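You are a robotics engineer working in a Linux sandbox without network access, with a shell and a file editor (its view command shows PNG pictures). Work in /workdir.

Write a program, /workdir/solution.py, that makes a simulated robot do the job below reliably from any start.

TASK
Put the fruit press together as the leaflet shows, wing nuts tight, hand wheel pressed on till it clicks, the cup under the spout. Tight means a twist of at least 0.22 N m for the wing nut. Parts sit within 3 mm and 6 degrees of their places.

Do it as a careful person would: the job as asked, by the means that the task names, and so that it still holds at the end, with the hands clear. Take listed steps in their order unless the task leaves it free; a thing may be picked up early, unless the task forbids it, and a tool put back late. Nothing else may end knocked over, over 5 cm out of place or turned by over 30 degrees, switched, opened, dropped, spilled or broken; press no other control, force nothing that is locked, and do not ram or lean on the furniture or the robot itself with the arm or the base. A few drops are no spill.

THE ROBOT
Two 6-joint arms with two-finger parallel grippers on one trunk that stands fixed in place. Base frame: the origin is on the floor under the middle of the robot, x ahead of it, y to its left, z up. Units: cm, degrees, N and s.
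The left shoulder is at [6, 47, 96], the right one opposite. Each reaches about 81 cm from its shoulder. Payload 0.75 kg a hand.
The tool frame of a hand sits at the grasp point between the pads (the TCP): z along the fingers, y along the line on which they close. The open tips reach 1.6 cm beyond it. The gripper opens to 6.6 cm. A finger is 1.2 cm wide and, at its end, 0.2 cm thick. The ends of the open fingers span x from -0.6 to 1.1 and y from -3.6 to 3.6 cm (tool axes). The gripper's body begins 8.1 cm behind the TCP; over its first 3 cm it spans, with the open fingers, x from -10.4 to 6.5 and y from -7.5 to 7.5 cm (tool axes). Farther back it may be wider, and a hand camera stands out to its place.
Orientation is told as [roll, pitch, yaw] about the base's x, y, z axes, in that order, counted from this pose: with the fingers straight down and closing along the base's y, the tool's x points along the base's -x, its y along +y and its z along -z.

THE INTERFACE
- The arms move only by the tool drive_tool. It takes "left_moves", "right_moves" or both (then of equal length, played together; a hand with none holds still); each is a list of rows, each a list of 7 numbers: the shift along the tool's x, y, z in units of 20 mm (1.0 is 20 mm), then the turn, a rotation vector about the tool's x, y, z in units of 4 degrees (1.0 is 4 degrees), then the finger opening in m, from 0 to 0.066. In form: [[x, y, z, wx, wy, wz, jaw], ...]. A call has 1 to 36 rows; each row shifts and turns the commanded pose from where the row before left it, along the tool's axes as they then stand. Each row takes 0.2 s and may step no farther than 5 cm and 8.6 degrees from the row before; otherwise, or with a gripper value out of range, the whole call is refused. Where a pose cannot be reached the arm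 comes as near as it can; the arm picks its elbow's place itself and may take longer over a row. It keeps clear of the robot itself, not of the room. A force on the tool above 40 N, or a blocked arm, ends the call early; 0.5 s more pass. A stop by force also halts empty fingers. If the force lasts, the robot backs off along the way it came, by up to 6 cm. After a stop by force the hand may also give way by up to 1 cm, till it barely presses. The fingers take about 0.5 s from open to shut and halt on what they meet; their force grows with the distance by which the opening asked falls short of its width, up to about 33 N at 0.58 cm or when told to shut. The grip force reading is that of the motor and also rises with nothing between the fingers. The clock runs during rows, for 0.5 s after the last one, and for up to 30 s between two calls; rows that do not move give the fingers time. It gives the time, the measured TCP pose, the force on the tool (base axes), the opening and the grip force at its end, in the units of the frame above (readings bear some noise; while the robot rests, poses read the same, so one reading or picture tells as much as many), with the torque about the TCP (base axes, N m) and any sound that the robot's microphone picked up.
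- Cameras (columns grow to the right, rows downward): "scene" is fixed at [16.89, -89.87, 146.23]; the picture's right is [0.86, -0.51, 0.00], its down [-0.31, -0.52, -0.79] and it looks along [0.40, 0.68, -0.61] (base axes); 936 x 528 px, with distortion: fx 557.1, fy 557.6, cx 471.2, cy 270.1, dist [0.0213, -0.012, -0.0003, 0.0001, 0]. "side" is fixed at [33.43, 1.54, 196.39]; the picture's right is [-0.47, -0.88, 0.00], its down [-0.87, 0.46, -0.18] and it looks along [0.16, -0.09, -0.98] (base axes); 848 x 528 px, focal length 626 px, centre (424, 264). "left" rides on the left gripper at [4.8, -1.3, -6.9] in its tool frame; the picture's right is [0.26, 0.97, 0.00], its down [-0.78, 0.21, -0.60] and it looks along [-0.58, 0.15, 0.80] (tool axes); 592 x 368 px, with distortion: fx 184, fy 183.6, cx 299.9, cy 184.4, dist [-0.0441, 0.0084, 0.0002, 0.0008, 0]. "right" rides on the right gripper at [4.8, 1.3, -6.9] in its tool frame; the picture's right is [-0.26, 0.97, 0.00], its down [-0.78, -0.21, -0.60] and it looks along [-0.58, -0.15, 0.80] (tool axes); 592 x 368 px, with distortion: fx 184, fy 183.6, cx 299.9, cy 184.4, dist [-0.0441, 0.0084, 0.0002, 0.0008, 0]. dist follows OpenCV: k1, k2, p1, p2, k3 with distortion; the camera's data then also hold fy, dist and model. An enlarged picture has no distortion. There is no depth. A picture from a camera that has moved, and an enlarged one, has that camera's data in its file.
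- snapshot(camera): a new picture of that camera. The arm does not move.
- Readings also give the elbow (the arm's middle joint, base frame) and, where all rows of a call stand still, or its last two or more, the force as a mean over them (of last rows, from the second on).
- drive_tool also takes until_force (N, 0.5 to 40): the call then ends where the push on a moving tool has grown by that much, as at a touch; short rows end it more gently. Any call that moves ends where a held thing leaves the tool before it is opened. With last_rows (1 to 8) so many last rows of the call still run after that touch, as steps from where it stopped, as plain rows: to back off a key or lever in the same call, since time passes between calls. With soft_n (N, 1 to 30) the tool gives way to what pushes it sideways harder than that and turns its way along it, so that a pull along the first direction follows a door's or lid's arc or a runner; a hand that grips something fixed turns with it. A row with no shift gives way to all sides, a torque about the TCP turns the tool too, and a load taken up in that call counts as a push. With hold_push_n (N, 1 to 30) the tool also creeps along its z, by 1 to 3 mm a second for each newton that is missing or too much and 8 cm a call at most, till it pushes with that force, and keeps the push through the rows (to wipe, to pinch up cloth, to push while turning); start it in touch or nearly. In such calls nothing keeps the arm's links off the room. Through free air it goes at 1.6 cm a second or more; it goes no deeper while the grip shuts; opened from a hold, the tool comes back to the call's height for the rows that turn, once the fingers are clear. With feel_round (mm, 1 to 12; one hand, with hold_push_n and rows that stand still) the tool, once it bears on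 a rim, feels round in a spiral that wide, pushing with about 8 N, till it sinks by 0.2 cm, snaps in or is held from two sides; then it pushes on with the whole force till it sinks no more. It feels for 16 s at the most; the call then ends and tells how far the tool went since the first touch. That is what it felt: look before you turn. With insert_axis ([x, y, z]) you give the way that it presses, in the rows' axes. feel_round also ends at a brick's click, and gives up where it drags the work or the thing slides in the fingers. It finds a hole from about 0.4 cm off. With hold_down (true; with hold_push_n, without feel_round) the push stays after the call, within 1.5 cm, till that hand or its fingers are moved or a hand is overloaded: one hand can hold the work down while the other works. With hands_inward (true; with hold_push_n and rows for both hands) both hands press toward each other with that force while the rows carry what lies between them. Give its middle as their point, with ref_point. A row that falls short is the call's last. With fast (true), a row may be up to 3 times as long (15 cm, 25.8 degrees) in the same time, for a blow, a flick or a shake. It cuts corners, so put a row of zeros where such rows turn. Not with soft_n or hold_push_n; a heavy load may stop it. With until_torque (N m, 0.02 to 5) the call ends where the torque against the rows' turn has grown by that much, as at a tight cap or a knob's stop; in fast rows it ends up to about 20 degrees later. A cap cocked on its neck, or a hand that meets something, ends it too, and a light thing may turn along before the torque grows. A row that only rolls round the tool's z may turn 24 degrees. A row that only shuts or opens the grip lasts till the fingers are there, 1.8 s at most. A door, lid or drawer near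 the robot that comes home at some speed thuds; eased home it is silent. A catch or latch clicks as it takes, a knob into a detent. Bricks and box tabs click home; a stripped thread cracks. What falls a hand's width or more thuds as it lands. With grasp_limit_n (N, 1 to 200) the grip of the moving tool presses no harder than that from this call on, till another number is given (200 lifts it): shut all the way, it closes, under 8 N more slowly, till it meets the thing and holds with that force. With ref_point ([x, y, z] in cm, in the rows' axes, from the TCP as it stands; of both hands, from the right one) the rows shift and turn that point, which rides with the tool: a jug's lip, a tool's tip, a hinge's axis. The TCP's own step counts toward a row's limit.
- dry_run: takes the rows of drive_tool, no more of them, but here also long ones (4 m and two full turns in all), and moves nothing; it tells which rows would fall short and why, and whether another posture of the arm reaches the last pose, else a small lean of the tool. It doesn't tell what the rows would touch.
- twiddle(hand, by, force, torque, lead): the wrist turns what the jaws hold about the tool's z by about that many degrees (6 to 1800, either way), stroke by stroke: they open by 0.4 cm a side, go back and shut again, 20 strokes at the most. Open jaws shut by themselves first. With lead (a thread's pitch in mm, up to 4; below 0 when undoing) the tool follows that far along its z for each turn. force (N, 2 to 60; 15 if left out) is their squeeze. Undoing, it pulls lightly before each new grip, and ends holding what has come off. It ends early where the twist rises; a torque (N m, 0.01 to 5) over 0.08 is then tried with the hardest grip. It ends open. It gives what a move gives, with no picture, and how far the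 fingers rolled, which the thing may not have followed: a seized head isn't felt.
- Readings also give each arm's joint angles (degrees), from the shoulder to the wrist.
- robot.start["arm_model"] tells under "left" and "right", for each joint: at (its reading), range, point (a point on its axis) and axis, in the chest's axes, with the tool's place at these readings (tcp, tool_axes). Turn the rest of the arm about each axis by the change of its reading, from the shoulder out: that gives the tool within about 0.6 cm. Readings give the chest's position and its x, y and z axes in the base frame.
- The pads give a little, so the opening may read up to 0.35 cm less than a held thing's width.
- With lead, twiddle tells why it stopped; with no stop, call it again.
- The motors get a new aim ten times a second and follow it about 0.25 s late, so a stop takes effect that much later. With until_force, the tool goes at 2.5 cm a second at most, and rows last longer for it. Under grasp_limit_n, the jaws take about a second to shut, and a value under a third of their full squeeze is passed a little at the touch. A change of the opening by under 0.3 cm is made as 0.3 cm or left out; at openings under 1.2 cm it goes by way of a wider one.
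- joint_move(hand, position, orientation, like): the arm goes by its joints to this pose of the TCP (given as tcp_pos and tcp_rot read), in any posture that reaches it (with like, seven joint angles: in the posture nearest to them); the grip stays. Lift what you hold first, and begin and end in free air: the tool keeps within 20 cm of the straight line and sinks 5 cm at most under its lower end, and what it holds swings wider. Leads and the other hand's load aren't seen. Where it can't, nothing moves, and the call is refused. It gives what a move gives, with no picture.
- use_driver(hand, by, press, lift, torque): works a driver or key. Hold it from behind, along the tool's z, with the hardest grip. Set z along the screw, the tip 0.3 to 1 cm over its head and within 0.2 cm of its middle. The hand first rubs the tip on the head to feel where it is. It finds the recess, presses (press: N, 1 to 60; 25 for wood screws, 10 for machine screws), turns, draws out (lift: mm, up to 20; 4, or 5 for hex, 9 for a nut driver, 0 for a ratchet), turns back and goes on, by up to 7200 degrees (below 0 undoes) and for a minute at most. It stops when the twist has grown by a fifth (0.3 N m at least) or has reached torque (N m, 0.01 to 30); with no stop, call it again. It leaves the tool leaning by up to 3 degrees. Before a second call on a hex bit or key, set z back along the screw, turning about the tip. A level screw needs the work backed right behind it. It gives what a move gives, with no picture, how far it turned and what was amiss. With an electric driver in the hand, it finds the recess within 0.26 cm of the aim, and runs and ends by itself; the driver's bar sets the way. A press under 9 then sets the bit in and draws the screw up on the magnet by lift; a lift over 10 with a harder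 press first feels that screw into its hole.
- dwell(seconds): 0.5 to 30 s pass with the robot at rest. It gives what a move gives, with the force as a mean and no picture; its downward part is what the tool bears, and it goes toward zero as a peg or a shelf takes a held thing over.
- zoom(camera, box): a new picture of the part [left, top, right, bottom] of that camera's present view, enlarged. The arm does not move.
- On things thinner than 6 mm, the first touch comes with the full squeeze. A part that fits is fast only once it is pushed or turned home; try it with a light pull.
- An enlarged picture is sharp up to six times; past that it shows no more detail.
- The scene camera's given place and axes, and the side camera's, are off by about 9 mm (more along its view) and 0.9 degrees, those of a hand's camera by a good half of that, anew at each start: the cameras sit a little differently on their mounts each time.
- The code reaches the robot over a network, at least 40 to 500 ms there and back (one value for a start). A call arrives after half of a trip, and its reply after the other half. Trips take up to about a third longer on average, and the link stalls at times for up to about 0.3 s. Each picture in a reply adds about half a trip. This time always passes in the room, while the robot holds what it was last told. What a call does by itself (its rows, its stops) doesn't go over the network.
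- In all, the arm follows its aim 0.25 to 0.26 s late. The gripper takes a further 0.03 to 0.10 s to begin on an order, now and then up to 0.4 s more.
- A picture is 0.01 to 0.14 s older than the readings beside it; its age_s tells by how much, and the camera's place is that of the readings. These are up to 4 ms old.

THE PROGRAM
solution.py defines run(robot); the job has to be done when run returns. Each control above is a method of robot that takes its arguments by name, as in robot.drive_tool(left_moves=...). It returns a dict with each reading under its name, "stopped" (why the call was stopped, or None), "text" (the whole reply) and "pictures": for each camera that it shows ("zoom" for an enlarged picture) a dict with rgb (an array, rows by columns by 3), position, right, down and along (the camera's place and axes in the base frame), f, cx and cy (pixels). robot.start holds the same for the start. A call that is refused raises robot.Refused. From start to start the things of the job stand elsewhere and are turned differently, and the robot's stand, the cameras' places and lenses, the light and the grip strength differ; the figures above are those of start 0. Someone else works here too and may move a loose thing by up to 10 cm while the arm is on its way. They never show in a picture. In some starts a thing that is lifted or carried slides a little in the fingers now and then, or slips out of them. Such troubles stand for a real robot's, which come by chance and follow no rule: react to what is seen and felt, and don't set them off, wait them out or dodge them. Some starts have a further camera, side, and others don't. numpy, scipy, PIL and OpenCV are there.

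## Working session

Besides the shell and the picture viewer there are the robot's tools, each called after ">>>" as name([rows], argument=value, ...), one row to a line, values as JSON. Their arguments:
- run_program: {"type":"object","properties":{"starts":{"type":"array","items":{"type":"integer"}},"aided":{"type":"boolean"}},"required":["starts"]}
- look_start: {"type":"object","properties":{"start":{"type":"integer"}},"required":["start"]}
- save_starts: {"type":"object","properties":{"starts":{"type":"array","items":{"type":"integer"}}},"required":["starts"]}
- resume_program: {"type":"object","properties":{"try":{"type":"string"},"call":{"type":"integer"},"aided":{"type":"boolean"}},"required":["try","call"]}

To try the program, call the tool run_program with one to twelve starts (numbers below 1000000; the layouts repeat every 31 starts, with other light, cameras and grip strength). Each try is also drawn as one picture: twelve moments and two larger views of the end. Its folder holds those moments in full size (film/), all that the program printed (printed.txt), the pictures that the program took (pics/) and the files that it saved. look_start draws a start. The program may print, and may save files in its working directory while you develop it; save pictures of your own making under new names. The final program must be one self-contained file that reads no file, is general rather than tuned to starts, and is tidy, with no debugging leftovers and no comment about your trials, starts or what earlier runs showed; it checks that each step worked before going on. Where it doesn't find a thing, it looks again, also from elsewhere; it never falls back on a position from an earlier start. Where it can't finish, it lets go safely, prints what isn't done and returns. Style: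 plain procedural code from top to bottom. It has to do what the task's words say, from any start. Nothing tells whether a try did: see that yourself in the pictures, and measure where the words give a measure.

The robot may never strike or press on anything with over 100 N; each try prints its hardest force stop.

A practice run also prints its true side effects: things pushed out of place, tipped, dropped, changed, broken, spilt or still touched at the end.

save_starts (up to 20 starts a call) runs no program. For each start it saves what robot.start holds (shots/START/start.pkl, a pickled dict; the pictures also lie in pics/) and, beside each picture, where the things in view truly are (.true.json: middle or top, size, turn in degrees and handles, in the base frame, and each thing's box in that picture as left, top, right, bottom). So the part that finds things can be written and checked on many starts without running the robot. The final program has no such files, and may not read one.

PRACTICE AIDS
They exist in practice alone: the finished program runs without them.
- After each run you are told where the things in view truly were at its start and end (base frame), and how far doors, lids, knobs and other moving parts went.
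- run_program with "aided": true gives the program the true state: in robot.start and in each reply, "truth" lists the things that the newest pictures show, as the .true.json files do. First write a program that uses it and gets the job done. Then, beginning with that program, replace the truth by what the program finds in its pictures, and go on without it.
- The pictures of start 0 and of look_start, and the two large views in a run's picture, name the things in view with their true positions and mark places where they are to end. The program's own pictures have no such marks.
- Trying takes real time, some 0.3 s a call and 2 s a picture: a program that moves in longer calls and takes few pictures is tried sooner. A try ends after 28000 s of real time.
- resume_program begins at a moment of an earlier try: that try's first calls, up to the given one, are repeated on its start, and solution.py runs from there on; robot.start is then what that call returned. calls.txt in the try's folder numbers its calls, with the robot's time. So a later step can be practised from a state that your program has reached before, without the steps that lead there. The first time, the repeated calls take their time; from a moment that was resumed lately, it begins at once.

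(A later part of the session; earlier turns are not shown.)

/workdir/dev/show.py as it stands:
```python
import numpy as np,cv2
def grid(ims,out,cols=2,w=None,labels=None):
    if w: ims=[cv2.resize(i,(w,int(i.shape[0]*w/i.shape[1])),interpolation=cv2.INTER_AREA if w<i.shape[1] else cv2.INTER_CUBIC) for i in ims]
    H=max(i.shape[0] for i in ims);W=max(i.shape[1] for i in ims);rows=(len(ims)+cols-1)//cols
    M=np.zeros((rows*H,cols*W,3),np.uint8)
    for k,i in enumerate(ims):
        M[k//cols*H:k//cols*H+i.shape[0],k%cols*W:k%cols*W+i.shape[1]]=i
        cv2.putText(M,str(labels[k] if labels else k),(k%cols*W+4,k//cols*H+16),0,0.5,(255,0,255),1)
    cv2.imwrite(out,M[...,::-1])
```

>>> run_program(starts=[1047,1048,1049,1050,1051,1052,1053,1054,1055,1056])

```text
start 1047: the program ran to its end; ended at 2273 s after 1208 calls; force stops 0; side effects: none; picture: runs/074_start1047/film.png
truly, at the start (base frame, cm): oak stave middle [46.8, 39.7, 79.3], turned -73.0 degrees; oak stave middle [48.3, 34.7, 79.3], turned -73.0 degrees; oak stave middle [49.9, 29.7, 79.3], turned -73.0 degrees; oak stave middle [51.4, 24.8, 79.3], turned -73.0 degrees; oak stave middle [52.9, 19.8, 79.3], turned -73.0 degrees; oak stave middle [42.9, -15.0, 79.3], turned -92.0 degrees; oak stave middle [42.7, -20.1, 79.3], turned -92.0 degrees; oak stave middle [42.5, -25.3, 79.3], turned -92.0 degrees; oak stave middle [42.3, -30.5, 79.3], turned -92.0 degrees; oak stave middle [42.1, -35.7, 79.3], turned -92.0 degrees; post sleeve middle [30.8, 30.0, 77.0], turned 165.0 degrees; post sleeve middle [29.5, 10.4, 77.0], turned -160.0 degrees; strainer disc middle [36.3, 45.8, 75.5], turned 2.0 degrees; basket hoop middle [56.7, -22.2, 74.7], turned -113.0 degrees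; press yoke middle [67.0, 37.6, 79.3], turned -68.0 degrees; enamel juice cup middle [33.4, 22.0, 75.9], turned 28.0 degrees
truly, at the end (base frame, cm): oak stave middle [50.0, 5.6, 84.1], turned 0.0 degrees; oak stave middle [44.7, -1.7, 84.1], turned -72.0 degrees; oak stave middle [46.7, -4.5, 84.1], turned -36.0 degrees; oak stave middle [53.3, -4.5, 84.1], turned -145.0 degrees; oak stave middle [53.3, 4.6, 84.1], turned -36.0 degrees; oak stave middle [46.8, 4.5, 84.1], turned -144.0 degrees; oak stave middle [55.4, -1.7, 84.1], turned 71.0 degrees; oak stave middle [50.0, -5.6, 84.1], turned -1.0 degrees; oak stave middle [44.7, 1.7, 84.1], turned -109.0 degrees; oak stave middle [55.3, 1.7, 84.1], turned -73.0 degrees; post sleeve middle [50.0, -9.9, 88.8], turned -147.0 degrees; post sleeve middle [50.0, 9.7, 88.8], turned -112.0 degrees; strainer disc middle [50.1, -0.2, 81.1], turned -6.0 degrees; basket hoop middle [50.0, -0.1, 88.2], turned -56.0 degrees; press yoke middle [50.1, -0.1, 94.9], turned -90.0 degrees; enamel juice cup middle [37.7, -0.1, 76.2], turned -58.0 degrees
a wing nut is tight: 0.61 N m, 9.3 mm down its post
a wing nut is tight: 0.70 N m, 8.7 mm down its post
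the hand wheel has clicked
the press is put together

start 1048: the program ran to its end; ended at 1408 s after 872 calls; force stops 0; side effects: none; picture: runs/074_start1048/film.png
truly, at the start (base frame, cm): oak stave middle [41.2, 31.4, 79.3], turned -88.0 degrees; oak stave middle [41.3, 26.2, 79.3], turned -88.0 degrees; oak stave middle [41.5, 21.1, 79.3], turned -88.0 degrees; oak stave middle [41.7, 15.9, 79.3], turned -88.0 degrees; oak stave middle [41.8, 10.7, 79.3], turned -88.0 degrees; oak stave middle [49.4, -27.3, 79.3], turned -92.0 degrees; oak stave middle [49.3, -32.5, 79.3], turned -92.0 degrees; oak stave middle [49.1, -37.7, 79.3], turned -92.0 degrees; oak stave middle [49.0, -42.9, 79.3], turned -92.0 degrees; oak stave middle [48.8, -48.1, 79.3], turned -92.0 degrees; post sleeve middle [39.0, -15.5, 77.0], turned 102.0 degrees; post sleeve middle [42.1, -24.3, 77.0], turned -77.0 degrees; strainer disc middle [53.6, 35.0, 75.5], turned -78.0 degrees; basket hoop middle [63.9, -32.3, 74.7], turned -173.0 degrees; press yoke middle [63.0, 5.1, 79.3], turned -90.0 degrees; enamel juice cup middle [52.7, 7.1, 75.9], turned -102.0 degrees
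truly, at the end (base frame, cm): oak stave middle [51.7, -14.6, 84.1], turned -36.0 degrees; oak stave middle [49.7, -11.7, 84.1], turned -72.0 degrees; oak stave middle [49.7, -8.3, 84.1], turned -108.0 degrees; oak stave middle [51.8, -5.5, 84.1], turned -144.0 degrees; oak stave middle [55.0, -4.4, 84.1], turned 180.0 degrees; oak stave middle [58.3, -5.5, 84.1], turned -35.0 degrees; oak stave middle [55.0, -15.6, 84.1], turned 180.0 degrees; oak stave middle [58.3, -14.5, 84.1], turned -145.0 degrees; oak stave middle [60.3, -8.3, 84.1], turned -72.0 degrees; oak stave middle [60.3, -11.8, 84.1], turned 72.0 degrees; post sleeve middle [55.1, -0.2, 88.8], turned 119.0 degrees; post sleeve middle [55.1, -19.8, 88.8], turned -81.0 degrees; strainer disc middle [54.9, -10.0, 81.1], turned -146.0 degrees; basket hoop middle [54.9, -10.0, 88.2], turned 158.0 degrees; press yoke middle [68.3, 1.3, 79.3], turned -96.0 degrees; enamel juice cup middle [52.7, 7.1, 75.9], turned -102.0 degrees
trying again: the yoke sticks
trying again: the yoke sticks
trying again: the arm met something on its way
trying again: no arm can bring the yoke to its place
trying again: no arm can bring the yoke to its place
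trying again: no arm can bring the yoke to its place
trying again: no arm can bring the yoke to its place
trying again: no arm can bring the yoke to its place
trying again: no arm can bring the yoke to its place
trying again: no arm can bring the yoke to its place
trying again: no arm can bring the yoke to its place
giving up: the yoke could not be put in its place; not done: the yoke, the left wing nut, the right wing nut, the hand wheel, the cup

start 1049: the program crashed; ended at 2292 s after 1203 calls; force stops 0; side effects: none; picture: runs/074_start1049/film.png
truly, at the start (base frame, cm): oak stave middle [53.3, 36.8, 79.3], turned -91.0 degrees; oak stave middle [53.2, 31.6, 79.3], turned -91.0 degrees; oak stave middle [53.1, 26.4, 79.3], turned -91.0 degrees; oak stave middle [53.0, 21.2, 79.3], turned -91.0 degrees; oak stave middle [52.8, 16.0, 79.3], turned -91.0 degrees; oak stave middle [55.6, -24.0, 79.3], turned -97.0 degrees; oak stave middle [54.9, -29.2, 79.3], turned -97.0 degrees; oak stave middle [54.3, -34.3, 79.3], turned -97.0 degrees; oak stave middle [53.6, -39.5, 79.3], turned -97.0 degrees; oak stave middle [53.0, -44.6, 79.3], turned -97.0 degrees; post sleeve middle [45.1, 21.9, 77.0], turned -61.0 degrees; post sleeve middle [71.6, -42.9, 77.0], turned -66.0 degrees; strainer disc middle [41.3, 13.6, 75.5], turned 1.0 degrees; basket hoop middle [69.0, -30.4, 74.7], turned -88.0 degrees; press yoke middle [68.5, 12.4, 79.3], turned 74.0 degrees; enamel juice cup middle [38.9, -0.9, 75.9], turned -56.0 degrees
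truly, at the end (base frame, cm): oak stave middle [60.0, 0.6, 84.1], turned 0.0 degrees; oak stave middle [56.8, -0.5, 84.1], turned -144.0 degrees; oak stave middle [56.7, -9.6, 84.1], turned -37.0 degrees; oak stave middle [54.7, -3.3, 84.1], turned -108.0 degrees; oak stave middle [60.0, -10.6, 84.1], turned -1.0 degrees; oak stave middle [65.3, -3.3, 84.1], turned -72.0 degrees; oak stave middle [63.4, -0.4, 84.1], turned -36.0 degrees; oak stave middle [65.4, -6.7, 84.1], turned -108.0 degrees; oak stave middle [57.7, -6.9, 81.5], turned -94.0 degrees; oak stave middle [63.3, -9.5, 84.1], turned -144.0 degrees; post sleeve middle [45.1, 21.9, 77.0], turned -61.0 degrees; post sleeve middle [71.6, -42.9, 77.0], turned -66.0 degrees; strainer disc middle [60.1, -4.8, 81.1], turned -67.0 degrees; basket hoop middle [69.0, -30.4, 74.7], turned -88.0 degrees; press yoke middle [69.2, 13.2, 79.3], turned 108.0 degrees; enamel juice cup middle [38.9, -0.9, 75.9], turned -56.0 degrees
trying again: the stave did not go in
trying again: the stave has turned in the fingers
trying again: the stave slipped out of the fingers
trying again: the stave did not go in
trying again: the stave is not where it was
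trying again: no arm can bring the stave to its place
Traceback (most recent call last):
  File "solution.py", line 2663, in run
    step(*details)
    ~~~~^^^^^^^^^^
  File "solution.py", line 2638, in fill_pockets
    install(STAVE, k)
    ~~~~~~~^^^^^^^^^^
  File "solution.py", line 2608, in install
    move, last = choose_move(kind, lambda: kind.seat(*which), setbacks < SETBACKS / 2)
                 ~~~~~~~~~~~^^^^^^^^^^^^^^^^^^^^^^^^^^^^^^^^^^^^^^^^^^^^^^^^^^^^^^^^^^
  File "solution.py", line 2556, in choose_move
    move = nudging_move(thing) if move is NO_WAY and best_move(thing, [target]) is not NO_WAY else move
           ~~~~~~~~~~~~^^^^^^^
  File "solution.py", line 1229, in nudging_move
    move = shoving_move(thing, point, shift) if later < best.cost else NO_WAY
           ~~~~~~~~~~~~^^^^^^^^^^^^^^^^^^^^^
  File "solution.py", line 1208, in shoving_move
    *within, behind = ray[:-1][close[:-1] & ~close[1:]]
    ^^^^^^^^^^^^^^^
ValueError: not enough values to unpack (expected at least 1, got 0)

start 1050: the program ran to its end; ended at 2563 s after 1564 calls; force stops 3, the hardest at 50 N; side effects: none; picture: runs/074_start1050/film.png
truly, at the start (base frame, cm): oak stave middle [48.9, 32.7, 79.3], turned -78.0 degrees; oak stave middle [50.0, 27.6, 79.3], turned -78.0 degrees; oak stave middle [51.1, 22.5, 79.3], turned -78.0 degrees; oak stave middle [52.2, 17.4, 79.3], turned -78.0 degrees; oak stave middle [53.4, 12.4, 79.3], turned -78.0 degrees; oak stave middle [51.0, -29.6, 79.3], turned -90.0 degrees; oak stave middle [51.0, -34.8, 79.3], turned -90.0 degrees; oak stave middle [51.0, -40.0, 79.3], turned -90.0 degrees; oak stave middle [51.0, -45.2, 79.3], turned -90.0 degrees; oak stave middle [51.0, -50.4, 79.3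], turned -90.0 degrees; post sleeve middle [40.1, 1.2, 77.0], turned -147.0 degrees; post sleeve middle [54.9, -58.2, 77.0], turned 118.0 degrees; strainer disc middle [37.6, 35.9, 75.5], turned -117.0 degrees; basket hoop middle [74.3, -39.1, 74.7], turned 103.0 degrees; press yoke middle [64.3, 7.3, 79.3], turned -86.0 degrees; enamel juice cup middle [32.2, -13.1, 75.9], turned 125.0 degrees
truly, at the end (base frame, cm): oak stave middle [51.7, -5.5, 84.1], turned -144.0 degrees; oak stave middle [51.7, -14.6, 84.1], turned -36.0 degrees; oak stave middle [49.7, -8.2, 84.1], turned -108.0 degrees; oak stave middle [55.0, -15.6, 84.1], turned -180.0 degrees; oak stave middle [49.7, -11.7, 84.1], turned -72.0 degrees; oak stave middle [58.3, -5.5, 84.1], turned -36.0 degrees; oak stave middle [58.3, -14.6, 84.1], turned -144.0 degrees; oak stave middle [60.4, -8.3, 84.1], turned -72.0 degrees; oak stave middle [55.0, -4.5, 84.1], turned -180.0 degrees; post sleeve middle [55.0, -0.2, 88.8], turned -173.0 degrees; post sleeve middle [55.0, -19.9, 88.8], turned 154.0 degrees; strainer disc middle [55.2, -10.1, 81.1], turned -160.0 degrees; basket hoop middle [55.1, -10.0, 88.2], turned 152.0 degrees; press yoke middle [55.0, -9.9, 94.9], turned -90.0 degrees; enamel juice cup middle [42.8, -10.0, 76.2], turned 105.0 degrees; wing nut middle [55.0, -0.2, 94.3], turned 44.0 degrees
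a wing nut is tight: 0.70 N m, 9.0 mm down its post
a wing nut is tight: 0.39 N m, 9.0 mm down its post
the hand wheel has clicked
trying again: the cup is not where it was
the press is put together

start 1051: the program ran to its end; ended at 2322 s after 1390 calls; force stops 0; side effects: none; picture: runs/074_start1051/film.png
truly, at the start (base frame, cm): oak stave middle [49.9, 38.3, 79.3], turned -90.0 degrees; oak stave middle [49.9, 33.1, 79.3], turned -90.0 degrees; oak stave middle [49.9, 27.9, 79.3], turned -90.0 degrees; oak stave middle [49.9, 22.7, 79.3], turned -90.0 degrees; oak stave middle [49.9, 17.5, 79.3], turned -90.0 degrees; oak stave middle [48.4, -20.8, 79.3], turned -101.0 degrees; oak stave middle [47.4, -25.9, 79.3], turned -101.0 degrees; oak stave middle [46.4, -31.0, 79.3], turned -101.0 degrees; oak stave middle [45.4, -36.1, 79.3], turned -101.0 degrees; oak stave middle [44.4, -41.2, 79.3], turned -101.0 degrees; post sleeve middle [34.5, 20.3, 77.0], turned -164.0 degrees; post sleeve middle [34.7, -30.7, 77.0], turned -52.0 degrees; strainer disc middle [39.1, 35.9, 75.5], turned -178.0 degrees; basket hoop middle [74.0, -27.5, 74.7], turned 169.0 degrees; press yoke middle [62.8, 26.2, 79.3], turned -100.0 degrees; enamel juice cup middle [41.1, 16.4, 75.9], turned -130.0 degrees
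truly, at the end (base frame, cm): oak stave middle [51.7, -4.5, 84.1], turned -36.0 degrees; oak stave middle [60.3, -1.7, 84.1], turned -108.0 degrees; oak stave middle [55.0, 5.6, 84.1], turned 179.0 degrees; oak stave middle [58.3, 4.5, 84.1], turned -36.0 degrees; oak stave middle [58.2, -4.5, 84.1], turned -145.0 degrees; oak stave middle [51.8, 4.5, 84.1], turned -145.0 degrees; oak stave middle [55.0, -5.6, 84.1], turned 180.0 degrees; oak stave middle [49.7, 1.7, 84.1], turned -108.0 degrees; oak stave middle [49.7, -1.7, 84.1], turned -72.0 degrees; oak stave middle [60.3, 1.8, 84.1], turned -72.0 degrees; post sleeve middle [55.0, 9.8, 88.8], turned 146.0 degrees; post sleeve middle [55.1, -9.8, 88.8], turned -47.0 degrees; strainer disc middle [55.1, -0.2, 81.1], turned -179.0 degrees; basket hoop middle [55.0, -0.1, 88.2], turned 141.0 degrees; press yoke middle [55.1, -0.1, 94.9], turned -90.0 degrees; enamel juice cup middle [42.7, 0.1, 76.2], turned 85.0 degrees
trying again: the hoop is not where it was
a wing nut is tight: 0.70 N m, 9.1 mm down its post
trying again: the wrist would have to turn over
trying again: the nut has shifted
a wing nut is tight: 0.70 N m, 9.2 mm down its post
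the hand wheel has clicked
the press is put together

start 1052: the program ran to its end; ended at 2382 s after 1316 calls; force stops 1, the hardest at 48 N; side effects: none; picture: runs/074_start1052/film.png
truly, at the start (base frame, cm): oak stave middle [48.1, 29.9, 79.3], turned -92.0 degrees; oak stave middle [47.9, 24.7, 79.3], turned -92.0 degrees; oak stave middle [47.8, 19.5, 79.3], turned -92.0 degrees; oak stave middle [47.6, 14.3, 79.3], turned -92.0 degrees; oak stave middle [47.5, 9.1, 79.3], turned -92.0 degrees; oak stave middle [47.8, -32.0, 79.3], turned -86.0 degrees; oak stave middle [48.1, -37.2, 79.3], turned -86.0 degrees; oak stave middle [48.5, -42.4, 79.3], turned -86.0 degrees; oak stave middle [48.8, -47.6, 79.3], turned -86.0 degrees; oak stave middle [49.2, -52.8, 79.3], turned -86.0 degrees; post sleeve middle [56.4, 42.5, 77.0], turned -118.0 degrees; post sleeve middle [35.3, -44.0, 77.0], turned 74.0 degrees; strainer disc middle [34.9, 29.7, 75.5], turned -59.0 degrees; basket hoop middle [62.6, -37.1, 74.7], turned -88.0 degrees; press yoke middle [63.1, 10.3, 79.3], turned 86.0 degrees; enamel juice cup middle [40.0, -1.2, 75.9], turned -152.0 degrees
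truly, at the end (base frame, cm): oak stave middle [46.7, -5.4, 84.1], turned -144.0 degrees; oak stave middle [46.7, -14.5, 84.1], turned -35.0 degrees; oak stave middle [44.7, -11.7, 84.1], turned -73.0 degrees; oak stave middle [50.0, -15.6, 84.1], turned 180.0 degrees; oak stave middle [44.7, -8.3, 84.1], turned -109.0 degrees; oak stave middle [50.0, -4.4, 84.1], turned 177.0 degrees; oak stave middle [53.2, -14.5, 84.1], turned -145.0 degrees; oak stave middle [55.3, -11.8, 84.1], turned 73.0 degrees; oak stave middle [55.3, -8.2, 84.1], turned -73.0 degrees; oak stave middle [53.3, -5.5, 84.1], turned -36.0 degrees; post sleeve middle [50.1, -19.8, 88.8], turned 162.0 degrees; post sleeve middle [50.0, -0.3, 88.8], turned 117.0 degrees; strainer disc middle [50.0, -10.2, 81.1], turned -57.0 degrees; basket hoop middle [50.1, -10.0, 88.2], turned -5.0 degrees; press yoke middle [50.0, -10.0, 94.9], turned 90.0 degrees; enamel juice cup middle [37.8, -10.0, 76.2], turned -131.0 degrees
a wing nut is tight: 0.70 N m, 9.2 mm down its post
a wing nut is tight: 0.60 N m, 8.8 mm down its post
the hand wheel has clicked
the press is put together

start 1053: the program ran to its end; ended at 2048 s after 1253 calls; force stops 0; side effects: none; picture: runs/074_start1053/film.png
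truly, at the start (base frame, cm): oak stave middle [43.8, 38.9, 79.3], turned -87.0 degrees; oak stave middle [44.1, 33.7, 79.3], turned -87.0 degrees; oak stave middle [44.3, 28.5, 79.3], turned -87.0 degrees; oak stave middle [44.5, 23.3, 79.3], turned -87.0 degrees; oak stave middle [44.8, 18.1, 79.3], turned -87.0 degrees; oak stave middle [43.1, -22.7, 79.3], turned -91.0 degrees; oak stave middle [43.0, -27.9, 79.3], turned -91.0 degrees; oak stave middle [42.9, -33.1, 79.3], turned -91.0 degrees; oak stave middle [42.9, -38.3, 79.3], turned -91.0 degrees; oak stave middle [42.8, -43.5, 79.3], turned -91.0 degrees; post sleeve middle [38.3, -8.7, 77.0], turned 138.0 degrees; post sleeve middle [46.1, -15.1, 77.0], turned -146.0 degrees; strainer disc middle [32.8, 53.9, 75.5], turned 16.0 degrees; basket hoop middle [57.6, -32.9, 74.7], turned -74.0 degrees; press yoke middle [59.0, 37.5, 79.3], turned 73.0 degrees; enamel juice cup middle [31.0, 13.6, 75.9], turned 89.0 degrees
truly, at the end (base frame, cm): oak stave middle [50.0, 5.6, 84.1], turned 0.0 degrees; oak stave middle [46.7, -4.5, 84.1], turned -37.0 degrees; oak stave middle [44.6, -1.7, 84.1], turned -72.0 degrees; oak stave middle [53.3, -4.5, 84.1], turned -144.0 degrees; oak stave middle [53.3, 4.5, 84.1], turned -36.0 degrees; oak stave middle [55.4, -1.7, 84.1], turned 71.0 degrees; oak stave middle [50.0, -5.6, 84.1], turned -1.0 degrees; oak stave middle [46.7, 4.6, 84.1], turned -144.0 degrees; oak stave middle [44.7, 1.7, 84.1], turned -108.0 degrees; oak stave middle [55.4, 1.7, 84.1], turned -71.0 degrees; post sleeve middle [50.1, 9.8, 88.8], turned 142.0 degrees; post sleeve middle [50.0, -9.8, 88.8], turned -113.0 degrees; strainer disc middle [50.1, -0.1, 81.1], turned -18.0 degrees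; basket hoop middle [50.0, -0.1, 88.2], turned -7.0 degrees; press yoke middle [50.1, 0.0, 94.9], turned 90.0 degrees; enamel juice cup middle [37.7, 0.0, 76.2], turned 30.0 degrees
a wing nut is tight: 0.55 N m, 9.1 mm down its post
a wing nut is tight: 0.70 N m, 8.8 mm down its post
the hand wheel has clicked
the press is put together

start 1054: the program ran to its end; ended at 3111 s after 1843 calls; force stops 8, the hardest at 66 N; side effects: none; picture: runs/074_start1054/film.png
truly, at the start (base frame, cm): oak stave middle [60.4, 29.7, 79.3], turned -106.0 degrees; oak stave middle [58.9, 24.7, 79.3], turned -106.0 degrees; oak stave middle [57.5, 19.7, 79.3], turned -106.0 degrees; oak stave middle [56.0, 14.7, 79.3], turned -106.0 degrees; oak stave middle [54.5, 9.8, 79.3], turned -106.0 degrees; oak stave middle [56.0, -29.6, 79.3], turned -90.0 degrees; oak stave middle [56.0, -34.8, 79.3], turned -90.0 degrees; oak stave middle [56.0, -40.0, 79.3], turned -90.0 degrees; oak stave middle [56.0, -45.2, 79.3], turned -90.0 degrees; oak stave middle [56.0, -50.4, 79.3], turned -90.0 degrees; post sleeve middle [46.7, 27.0, 77.0], turned 155.0 degrees; post sleeve middle [39.0, -11.0, 77.0], turned 52.0 degrees; strainer disc middle [41.0, 35.9, 75.5], turned 27.0 degrees; basket hoop middle [76.9, -40.5, 74.7], turned 85.0 degrees; press yoke middle [72.1, 25.0, 79.3], turned 94.0 degrees; enamel juice cup middle [41.2, 4.8, 75.9], turned -101.0 degrees
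truly, at the end (base frame, cm): oak stave middle [60.0, -15.6, 84.1], turned -180.0 degrees; oak stave middle [56.7, -14.6, 84.1], turned 143.0 degrees; oak stave middle [54.7, -11.7, 84.1], turned -72.0 degrees; oak stave middle [54.7, -8.3, 84.1], turned -108.0 degrees; oak stave middle [56.7, -5.5, 84.1], turned -144.0 degrees; oak stave middle [63.3, -14.6, 84.1], turned -144.0 degrees; oak stave middle [63.3, -5.5, 84.1], turned -36.0 degrees; oak stave middle [65.3, -11.8, 84.1], turned -107.0 degrees; oak stave middle [65.4, -8.3, 84.1], turned -72.0 degrees; oak stave middle [60.0, -4.4, 84.1], turned 178.0 degrees; post sleeve middle [60.0, -19.8, 88.8], turned 105.0 degrees; post sleeve middle [60.1, -0.2, 88.8], turned 42.0 degrees; strainer disc middle [60.1, -9.8, 81.1], turned -26.0 degrees; basket hoop middle [60.0, -10.0, 88.2], turned 60.0 degrees; press yoke middle [60.0, -9.9, 94.9], turned 90.0 degrees; enamel juice cup middle [47.8, -10.1, 76.2], turned -122.0 degrees
trying again: the fingers missed the yoke
trying again: the fingers missed the yoke
trying again: the fingers missed the yoke
a wing nut is tight: 0.51 N m, 9.5 mm down its post
a wing nut is tight: 0.42 N m, 9.0 mm down its post
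the hand wheel has clicked
the press is put together

start 1055: the program ran to its end; ended at 2394 s after 1423 calls; force stops 0; side effects: none; picture: runs/074_start1055/film.png
truly, at the start (base frame, cm): oak stave middle [43.1, 43.2, 79.3], turned -76.0 degrees; oak stave middle [44.3, 38.1, 79.3], turned -76.0 degrees; oak stave middle [45.6, 33.1, 79.3], turned -76.0 degrees; oak stave middle [46.9, 28.0, 79.3], turned -76.0 degrees; oak stave middle [48.2, 23.0, 79.3], turned -76.0 degrees; oak stave middle [41.4, -9.6, 79.3], turned -79.0 degrees; oak stave middle [42.4, -14.7, 79.3], turned -79.0 degrees; oak stave middle [43.4, -19.8, 79.3], turned -79.0 degrees; oak stave middle [44.5, -24.9, 79.3], turned -79.0 degrees; oak stave middle [45.5, -30.0, 79.3], turned -79.0 degrees; post sleeve middle [48.2, 56.9, 77.0], turned -134.0 degrees; post sleeve middle [32.5, -12.1, 77.0], turned 155.0 degrees; strainer disc middle [31.1, 49.4, 75.5], turned 48.0 degrees; basket hoop middle [59.4, -25.7, 74.7], turned -177.0 degrees; press yoke middle [72.6, 33.0, 79.3], turned 177.0 degrees; enamel juice cup middle [29.5, 18.2, 75.9], turned 142.0 degrees
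truly, at the end (base frame, cm): oak stave middle [55.3, 6.7, 84.1], turned 108.0 degrees; oak stave middle [53.3, 9.6, 84.1], turned -36.0 degrees; oak stave middle [50.0, 10.6, 84.1], turned -1.0 degrees; oak stave middle [53.3, 0.5, 84.1], turned -144.0 degrees; oak stave middle [46.8, 9.5, 84.1], turned -144.0 degrees; oak stave middle [55.3, 3.3, 84.1], turned -108.0 degrees; oak stave middle [50.0, -0.7, 84.1], turned 0.0 degrees; oak stave middle [44.7, 6.7, 84.1], turned -110.0 degrees; oak stave middle [44.7, 3.3, 84.1], turned -72.0 degrees; oak stave middle [46.7, 0.5, 84.1], turned -36.0 degrees; post sleeve middle [50.0, -4.8, 88.8], turned 139.0 degrees; post sleeve middle [50.0, 14.9, 88.8], turned -177.0 degrees; strainer disc middle [50.1, 4.8, 81.1], turned 41.0 degrees; basket hoop middle [50.1, 4.9, 88.2], turned 139.0 degrees; press yoke middle [50.1, 4.9, 94.9], turned 90.0 degrees; enamel juice cup middle [37.8, 5.1, 76.2], turned 71.0 degrees
trying again: the stave did not go in
a wing nut is tight: 0.70 N m, 9.1 mm down its post
a wing nut is tight: 0.70 N m, 8.8 mm down its post
the hand wheel has clicked
the press is put together

start 1056: the program ran to its end; ended at 2135 s after 1267 calls; force stops 3, the hardest at 45 N; side effects: none; picture: runs/074_start1056/film.png
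truly, at the start (base frame, cm): oak stave middle [50.1, 33.7, 79.3], turned -83.0 degrees; oak stave middle [50.7, 28.5, 79.3], turned -83.0 degrees; oak stave middle [51.3, 23.3, 79.3], turned -83.0 degrees; oak stave middle [52.0, 18.2, 79.3], turned -83.0 degrees; oak stave middle [52.6, 13.0, 79.3], turned -83.0 degrees; oak stave middle [48.9, -25.5, 79.3], turned -89.0 degrees; oak stave middle [49.0, -30.7, 79.3], turned -89.0 degrees; oak stave middle [49.1, -35.9, 79.3], turned -89.0 degrees; oak stave middle [49.3, -41.1, 79.3], turned -89.0 degrees; oak stave middle [49.4, -46.3, 79.3], turned -89.0 degrees; post sleeve middle [38.7, 45.4, 77.0], turned 68.0 degrees; post sleeve middle [40.4, 5.4, 77.0], turned 144.0 degrees; strainer disc middle [38.4, 31.7, 75.5], turned -18.0 degrees; basket hoop middle [64.3, -43.5, 74.7], turned -99.0 degrees; press yoke middle [64.7, 24.3, 79.3], turned 83.0 degrees; enamel juice cup middle [47.0, 4.3, 75.9], turned 164.0 degrees
truly, at the end (base frame, cm): oak stave middle [49.6, -6.7, 84.1], turned -73.0 degrees; oak stave middle [49.7, -3.3, 84.1], turned -108.0 degrees; oak stave middle [55.0, -10.6, 84.1], turned 179.0 degrees; oak stave middle [51.7, -0.5, 84.1], turned -144.0 degrees; oak stave middle [51.7, -9.5, 84.1], turned -36.0 degrees; oak stave middle [55.0, 0.6, 84.1], turned -180.0 degrees; oak stave middle [58.3, -9.5, 84.1], turned -144.0 degrees; oak stave middle [60.3, -3.2, 84.1], turned -72.0 degrees; post sleeve middle [55.0, 4.8, 88.8], turned 32.0 degrees; post sleeve middle [55.1, -14.8, 88.8], turned 128.0 degrees; strainer disc middle [55.1, -5.2, 81.1], turned -17.0 degrees; basket hoop middle [55.1, -5.1, 88.2], turned -133.0 degrees; press yoke middle [55.1, -5.1, 94.9], turned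 90.0 degrees; enamel juice cup middle [42.8, -4.9, 76.2], turned -148.0 degrees; wing nut middle [55.0, 4.8, 94.3], turned 45.0 degrees; wing nut middle [55.0, -14.8, 94.3], turned 137.0 degrees
a wing nut is tight: 0.70 N m, 8.9 mm down its post
a wing nut is tight: 0.56 N m, 9.0 mm down its post
the hand wheel has clicked
the press is put together
```

```bash
cd /workdir/dev; grep -n "def shoving_move" -A50 src/h_plan.py
```

```text
322:def shoving_move(thing, point, shift):
323-    """The move by which the shut fingertips push the thing through the shift, in line with the point: from behind, or from within a ring."""
324-    T, ray = place(thing), point - np.outer(np.arange(-7, 14, 0.1), unit(shift))
325-    close = distance(thing.kind, apply(inverse(T), ray)) < 0.8
326-    *within, behind = ray[:-1][close[:-1] & ~close[1:]]
327-    tips = [behind] + [tip - beyond * unit(shift) + Z * up for tip in within for beyond in (0.4, 0.9, 1.4) for up in (0.2, 0.5)]
328-    pokes = [g for tip in tips for a in range(0, 360, 6) for g in grips(tip, 0, TILTS, a, 1.5, spare=0, floor=TABLE + 0.3, frame=inverse(T))]
329-    return best_move(thing, [spot([T], np.outer([0.5, 1], shift + 0.7 * unit(shift)), grips=pokes, daring=0.2)])
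330-
331-
332-def inland(point):
333-    """How far the point lies within the table's edges."""
334-    offset = point[:2] - place(world.base)[:2, 3]
335-    return np.min([offset - TABLE_TOP.low[:2], TABLE_TOP.high[:2] - offset])
336-
337-
338-def nudging_move(thing):
339-    """A move in which the fingertips push the thing along the table, to where there is more room to grasp it, but not to the edge."""
340-    T, best = place(thing), NO_WAY
341-    others = scenery(shapes_of([t for t in world.things if t is not thing]))
342-    point = apply(T, thing.kind.middle) * [1, 1, 0] + Z * (TABLE + 0.5)
343-    shifts = [shift for shift in np.array(ring(4.5, 0, 16)) if inland(point + shift) > min(inland(point) - 0.1, 7)]
344-    for shift in shifts if T[2, 3] < TABLE + 4 else []:
345-        rooms = [clearance([(thing.kind, shifted(T, shift * share))], others, 6) for share in (0.3, 0.6, 1)]
346-        later = min(best_move(thing, [resting_spot(thing.kind, shifted(T, shift))]).cost, 20) - rooms[-1] if min(rooms) > 0.3 else np.inf
347-        move = shoving_move(thing, point, shift) if later < best.cost else NO_WAY
348-        if move.cost + later < best.cost:
349-            best, move.cost = move, move.cost + later
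350-    return best
351-
352-
353-def within_grasp(thing, T, limit=np.inf):
354-    """Whether the fingers could get round the thing at that pose, with only the press in their way."""
355-    where = resting_spot(thing.kind, T, daring=0.5)
356-    where.known['others'] = scenery(shapes_of([world.base]) + room())
357-    return best_move(thing, [where], limit) is not NO_WAY
358-
359-
360-def raking_move(thing):
361-    """A move in which the foot of a stave sweeps the thing along the table, to where it can be grasped."""
362-    T, best = place(thing), NO_WAY
363-    others, own = scenery(shapes_of([t for t in world.things if t is not thing])), scenery(shapes_of([thing]))
364-    for yaw in range(0, 360, 15):
365-        behind = at(*apply(T, thing.kind.middle)[:2], TABLE, yaw) @ at(y=-thing.kind.radius - 1.3)
366-        shift = behind[:3, 1] * 7.5
367-
368-        def slides(kind, start):
369-            return clearance([(kind, shifted(start, shift * share)) for share in (0, 0.3, 0.6, 1)], others, 0.5) > 0.3
370-
371-        if slides(thing.kind, shifted(T, shift / 7)) and within_grasp(thing, shifted(T, shift * 0.8), 8):
372-            places = [behind @ pose(turns(0, -ahead) @ turns(1, aside)) @ S for ahead in (0, 15, 30, 45) for aside in range(-30, 31, 10) for S in HALVES]
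```

```bash
cd /workdir/dev; cat pm.py; cat ends.py; cat lg.py; ls ../runs/074_start1048 ../runs/074_start1049; wc -l ../runs/074_start104[89]/calls.txt
```

```text
# montage of an unaided run's pictures:  pm.py run lo hi [kinds] [cols] [w]
import sys,glob,re,json,cv2,numpy as np
from show import grid
run=glob.glob('/workdir/runs/'+sys.argv[1]+'*')[-1];lo,hi=int(sys.argv[2]),int(sys.argv[3])
kinds=sys.argv[4].split(',') if len(sys.argv)>4 and sys.argv[4]!='all' else None
cols=int(sys.argv[5]) if len(sys.argv)>5 else 4;w=int(sys.argv[6]) if len(sys.argv)>6 else 400
F=sorted((int(re.match(r'\d+',f.split('/')[-1]).group()),f) for f in glob.glob(run+'/pics/*.png'))
F=[(n,f) for n,f in F if lo<=n<=hi and (not kinds or any(k in f.split('/')[-1] for k in kinds))]
ims=[]
for n,f in F:
    im=cv2.imread(f)[...,::-1]
    if len(sys.argv)>7:
        j=json.load(open(f[:-3]+'json'));p=np.array(eval(sys.argv[7]),float)-j['position']
        z=p@j['along'];u=j['cx']+j['f']*(p@j['right'])/z;v=j['cy']+j['f']*(p@j['down'])/z;r=j['f']*float(sys.argv[8])/z
        im=cv2.resize(cv2.getRectSubPix(np.ascontiguousarray(im),(int(2*r),int(2*r)),(u,v)),(w,w),interpolation=cv2.INTER_CUBIC)
    ims.append(im)
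grid(ims,'/workdir/pics/m.jpg',cols,w,[n for n,f in F]);print(len(F))
import sys,glob,re,json,cv2,numpy as np
sys.path.insert(0,'/workdir/dev')
from show import grid
P={1026:(50,-5),1027:(50,-10),1028:(50,-5),1029:(60,-10),1030:(65,5),1031:(55,-10),1032:(55,0),1033:(55,5),1034:(45,0),1035:(55,-10)}
def crop(f,p,rad,w=380):
    im=cv2.imread(f)[...,::-1];j=json.load(open(f[:-3]+'json'));p=np.array(p,float)-j['position']
    z=p@j['along'];u=j['cx']+j['f']*(p@j['right'])/z;v=j['cy']+j['f']*(p@j['down'])/z;r=j['f']*rad/z
    return cv2.resize(cv2.getRectSubPix(np.ascontiguousarray(im),(int(2*r),int(2*r)),(u,v)),(w,w),interpolation=cv2.INTER_CUBIC)
def aim(f):
    j=json.load(open(f[:-3]+'json'));im=cv2.imread(f);h,w=im.shape[:2]
    d=np.array(j['along'])+np.array(j['right'])*(w/2-j['cx'])/j['f']+np.array(j['down'])*(h/2-j['cy'])/j['f']
    return np.array(j['position']),d/np.linalg.norm(d)
def sq(f,w=380):
    im=cv2.imread(f)[...,::-1];h,ww=im.shape[:2];m=min(h,ww)
    return cv2.resize(im[(h-m)//2:(h+m)//2,(ww-m)//2:(ww+m)//2],(w,w))
for part,ss in enumerate((list(P)[:5],list(P)[5:])):
  rows=[[],[],[]];lab=[]
  for s in ss:
    x,y=P[s];run=f'/workdir/runs/070_start{s}'
    F=[f for n,f in sorted((int(re.match(r'\d+',f.split('/')[-1]).group()),f) for f in glob.glob(run+'/pics/*.png'))]
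    sc=[f for f in F if 'scene' in f][-1]
    rows[0].append(crop(sc,(x,y,89),17))
    W=[]
    for f in F[-70:]:
        if 'zoom' in f:
            c,d=aim(f);q=np.array([x,y,100])-c
            if np.linalg.norm(q-(q@d)*d)<3 and q@d>0: W.append((np.linalg.norm(q),f))
    near=[f for r,f in W if r<30];far=[f for r,f in W if r>=30]
    rows[1].append(sq(near[-1]));rows[2].append(sq([f for r,f in W if r>=30 and abs(aim(f)[1][2])<0.95][-1] if any(r>=30 and abs(aim(f)[1][2])<0.95 for r,f in W) else far[-1]))
    lab.append(s)
  grid(rows[0]+rows[1]+rows[2],f'/workdir/pics/end{part}.jpg',5,380,lab*3)
# usage: lg.py run from to [maxchars]  : condensed log between call numbers
import sys,glob,re
d=sorted(glob.glob('/workdir/runs/*'+sys.argv[1]))[-1];a,b=(int(sys.argv[2]),int(sys.argv[3])) if len(sys.argv)>3 else (0,99999)
brief=len(sys.argv)<=3;out=[];last=None
for l in open(d+'/log.txt').read().split('\n'):
    m=re.match(r'\[(\d+)\]',l)
    if not m: 
        if l.strip(): out.append(l[:200])
        continue
    if not a<=int(m[1])<=b or ' search ' in l and 'S' not in sys.argv: continue
    if brief and not re.search('SAY|MOVE|LOSE|LOCATE|TEXT|REFUSED|END|Trace|ASIDE',l): continue
    l=re.sub(r'\(the readings are.*|; the commanded pose.*| open [\d. ]+$|trying again: ','',l);l=re.sub(r'\[ +','[',re.sub(' +',' ',l))
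    if l==last: continue
    last=l;out.append(l[:190])
print(d,*out,sep='\n')
../runs/074_start1048:
calls.txt
film
film.png
pics
printed.txt
solution.py

../runs/074_start1049:
calls.txt
film
film.png
pics
printed.txt
solution.py
  872 ../runs/074_start1048/calls.txt
 1203 ../runs/074_start1049/calls.txt
 2075 total
```

View /workdir/runs/074_start1048/film.png

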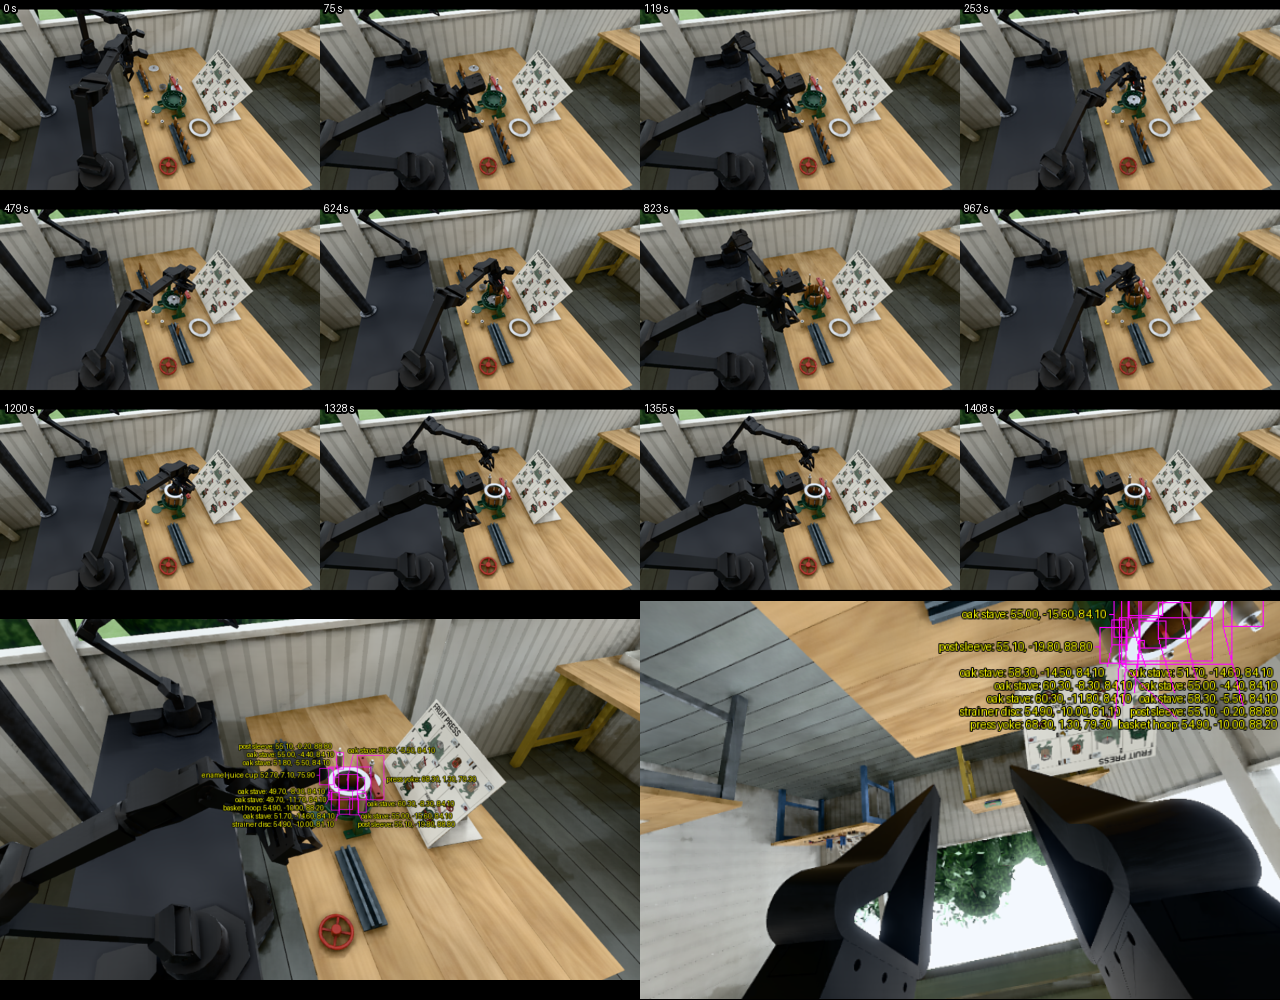

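```bash
cd /workdir/dev; sed -n '740,872p' ../runs/074_start1048/calls.txt | cut -c1-170
```

```text
740 1174.7 s drive_tool
741 1177.2 s drive_tool
742 1178.2 s drive_tool
743 1178.3 s zoom
744 1178.5 s zoom
745 1178.6 s zoom
746 1181.3 s drive_tool
747 1183.8 s drive_tool
748 1186.2 s drive_tool
749 1188.6 s drive_tool
750 1189.6 s drive_tool
751 1193.4 s drive_tool
752 1194.5 s drive_tool
753 1195.9 s drive_tool
754 1198.3 s drive_tool
755 1199.3 s drive_tool
756 1199.4 s zoom
757 1199.6 s zoom
758 1199.8 s zoom
759 1200.2 s snapshot
760 1200.4 s snapshot
761 1202.2 s drive_tool
762 1205.4 s drive_tool
763 1206.6 s drive_tool
764 1211.2 s drive_tool
765 1212.5 s drive_tool
766 1212.5 s zoom
767 1214.3 s drive_tool
768 1216.7 s drive_tool
769 1216.8 s zoom
770 1218.3 s drive_tool
771 1220.8 s drive_tool
772 1223.2 s drive_tool
773 1224.4 s drive_tool
774 1226.6 s drive_tool
775 1227.4 s drive_tool
776 1228.5 s drive_tool
777 1229.9 s drive_tool
778 1232.7 s drive_tool
779 1233.7 s drive_tool
780 1233.8 s snapshot
781 1234.0 s snapshot
782 1236.0 s drive_tool
783 1241.3 s drive_tool
784 1242.3 s drive_tool
785 1242.4 s zoom
786 1244.1 s drive_tool
787 1246.6 s drive_tool
788 1249.0 s drive_tool
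789 1249.1 s zoom
790 1250.6 s drive_tool
791 1253.0 s drive_tool
792 1254.3 s drive_tool
793 1256.5 s drive_tool
794 1257.3 s drive_tool
795 1258.3 s drive_tool
796 1259.7 s drive_tool
797 1262.1 s drive_tool
798 1263.2 s drive_tool
799 1263.4 s snapshot
800 1263.6 s snapshot
801 1266.5 s drive_tool
802 1270.4 s drive_tool
803 1271.4 s drive_tool
804 1271.5 s zoom
805 1273.4 s drive_tool
806 1275.9 s drive_tool
807 1278.3 s drive_tool
808 1278.4 s zoom
809 1280.2 s drive_tool
810 1282.4 s drive_tool
811 1282.5 s snapshot
812 1282.7 s snapshot
813 1293.2 s snapshot
814 1293.4 s snapshot
815 1293.8 s zoom
816 1294.0 s zoom
817 1294.1 s zoom
818 1296.3 s joint_move
819 1299.0 s drive_tool
820 1300.0 s drive_tool
821 1300.1 s zoom
822 1300.3 s zoom
823 1300.5 s zoom
824 1315.0 s snapshot
825 1315.2 s snapshot
826 1315.5 s zoom
827 1315.6 s zoom
828 1315.8 s zoom
829 1317.2 s zoom
830 1317.3 s zoom
831 1317.5 s zoom
832 1328.4 s snapshot
833 1328.6 s snapshot
834 1328.9 s zoom
835 1329.1 s zoom
836 1329.3 s zoom
837 1330.6 s zoom
838 1330.8 s zoom
839 1330.9 s zoom
840 1341.7 s snapshot
841 1341.8 s snapshot
842 1342.2 s zoom
843 1342.3 s zoom
844 1342.5 s zoom
845 1343.9 s zoom
846 1344.0 s zoom
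847 1344.2 s zoom
848 1355.3 s snapshot
849 1355.5 s snapshot
850 1355.8 s zoom
851 1356.0 s zoom
852 1356.2 s zoom
853 1357.5 s zoom
854 1357.7 s zoom
855 1357.8 s zoom
856 1370.2 s snapshot
857 1370.4 s snapshot
858 1370.7 s zoom
859 1370.9 s zoom
860 1371.1 s zoom
861 1372.7 s zoom
862 1372.9 s zoom
863 1373.0 s zoom
864 1388.1 s snapshot
865 1388.3 s snapshot
866 1388.7 s zoom
867 1388.9 s zoom
868 1389.0 s zoom
869 1391.0 s zoom
870 1391.2 s zoom
871 1391.4 s zoom
872 1408.4 s drive_tool
```

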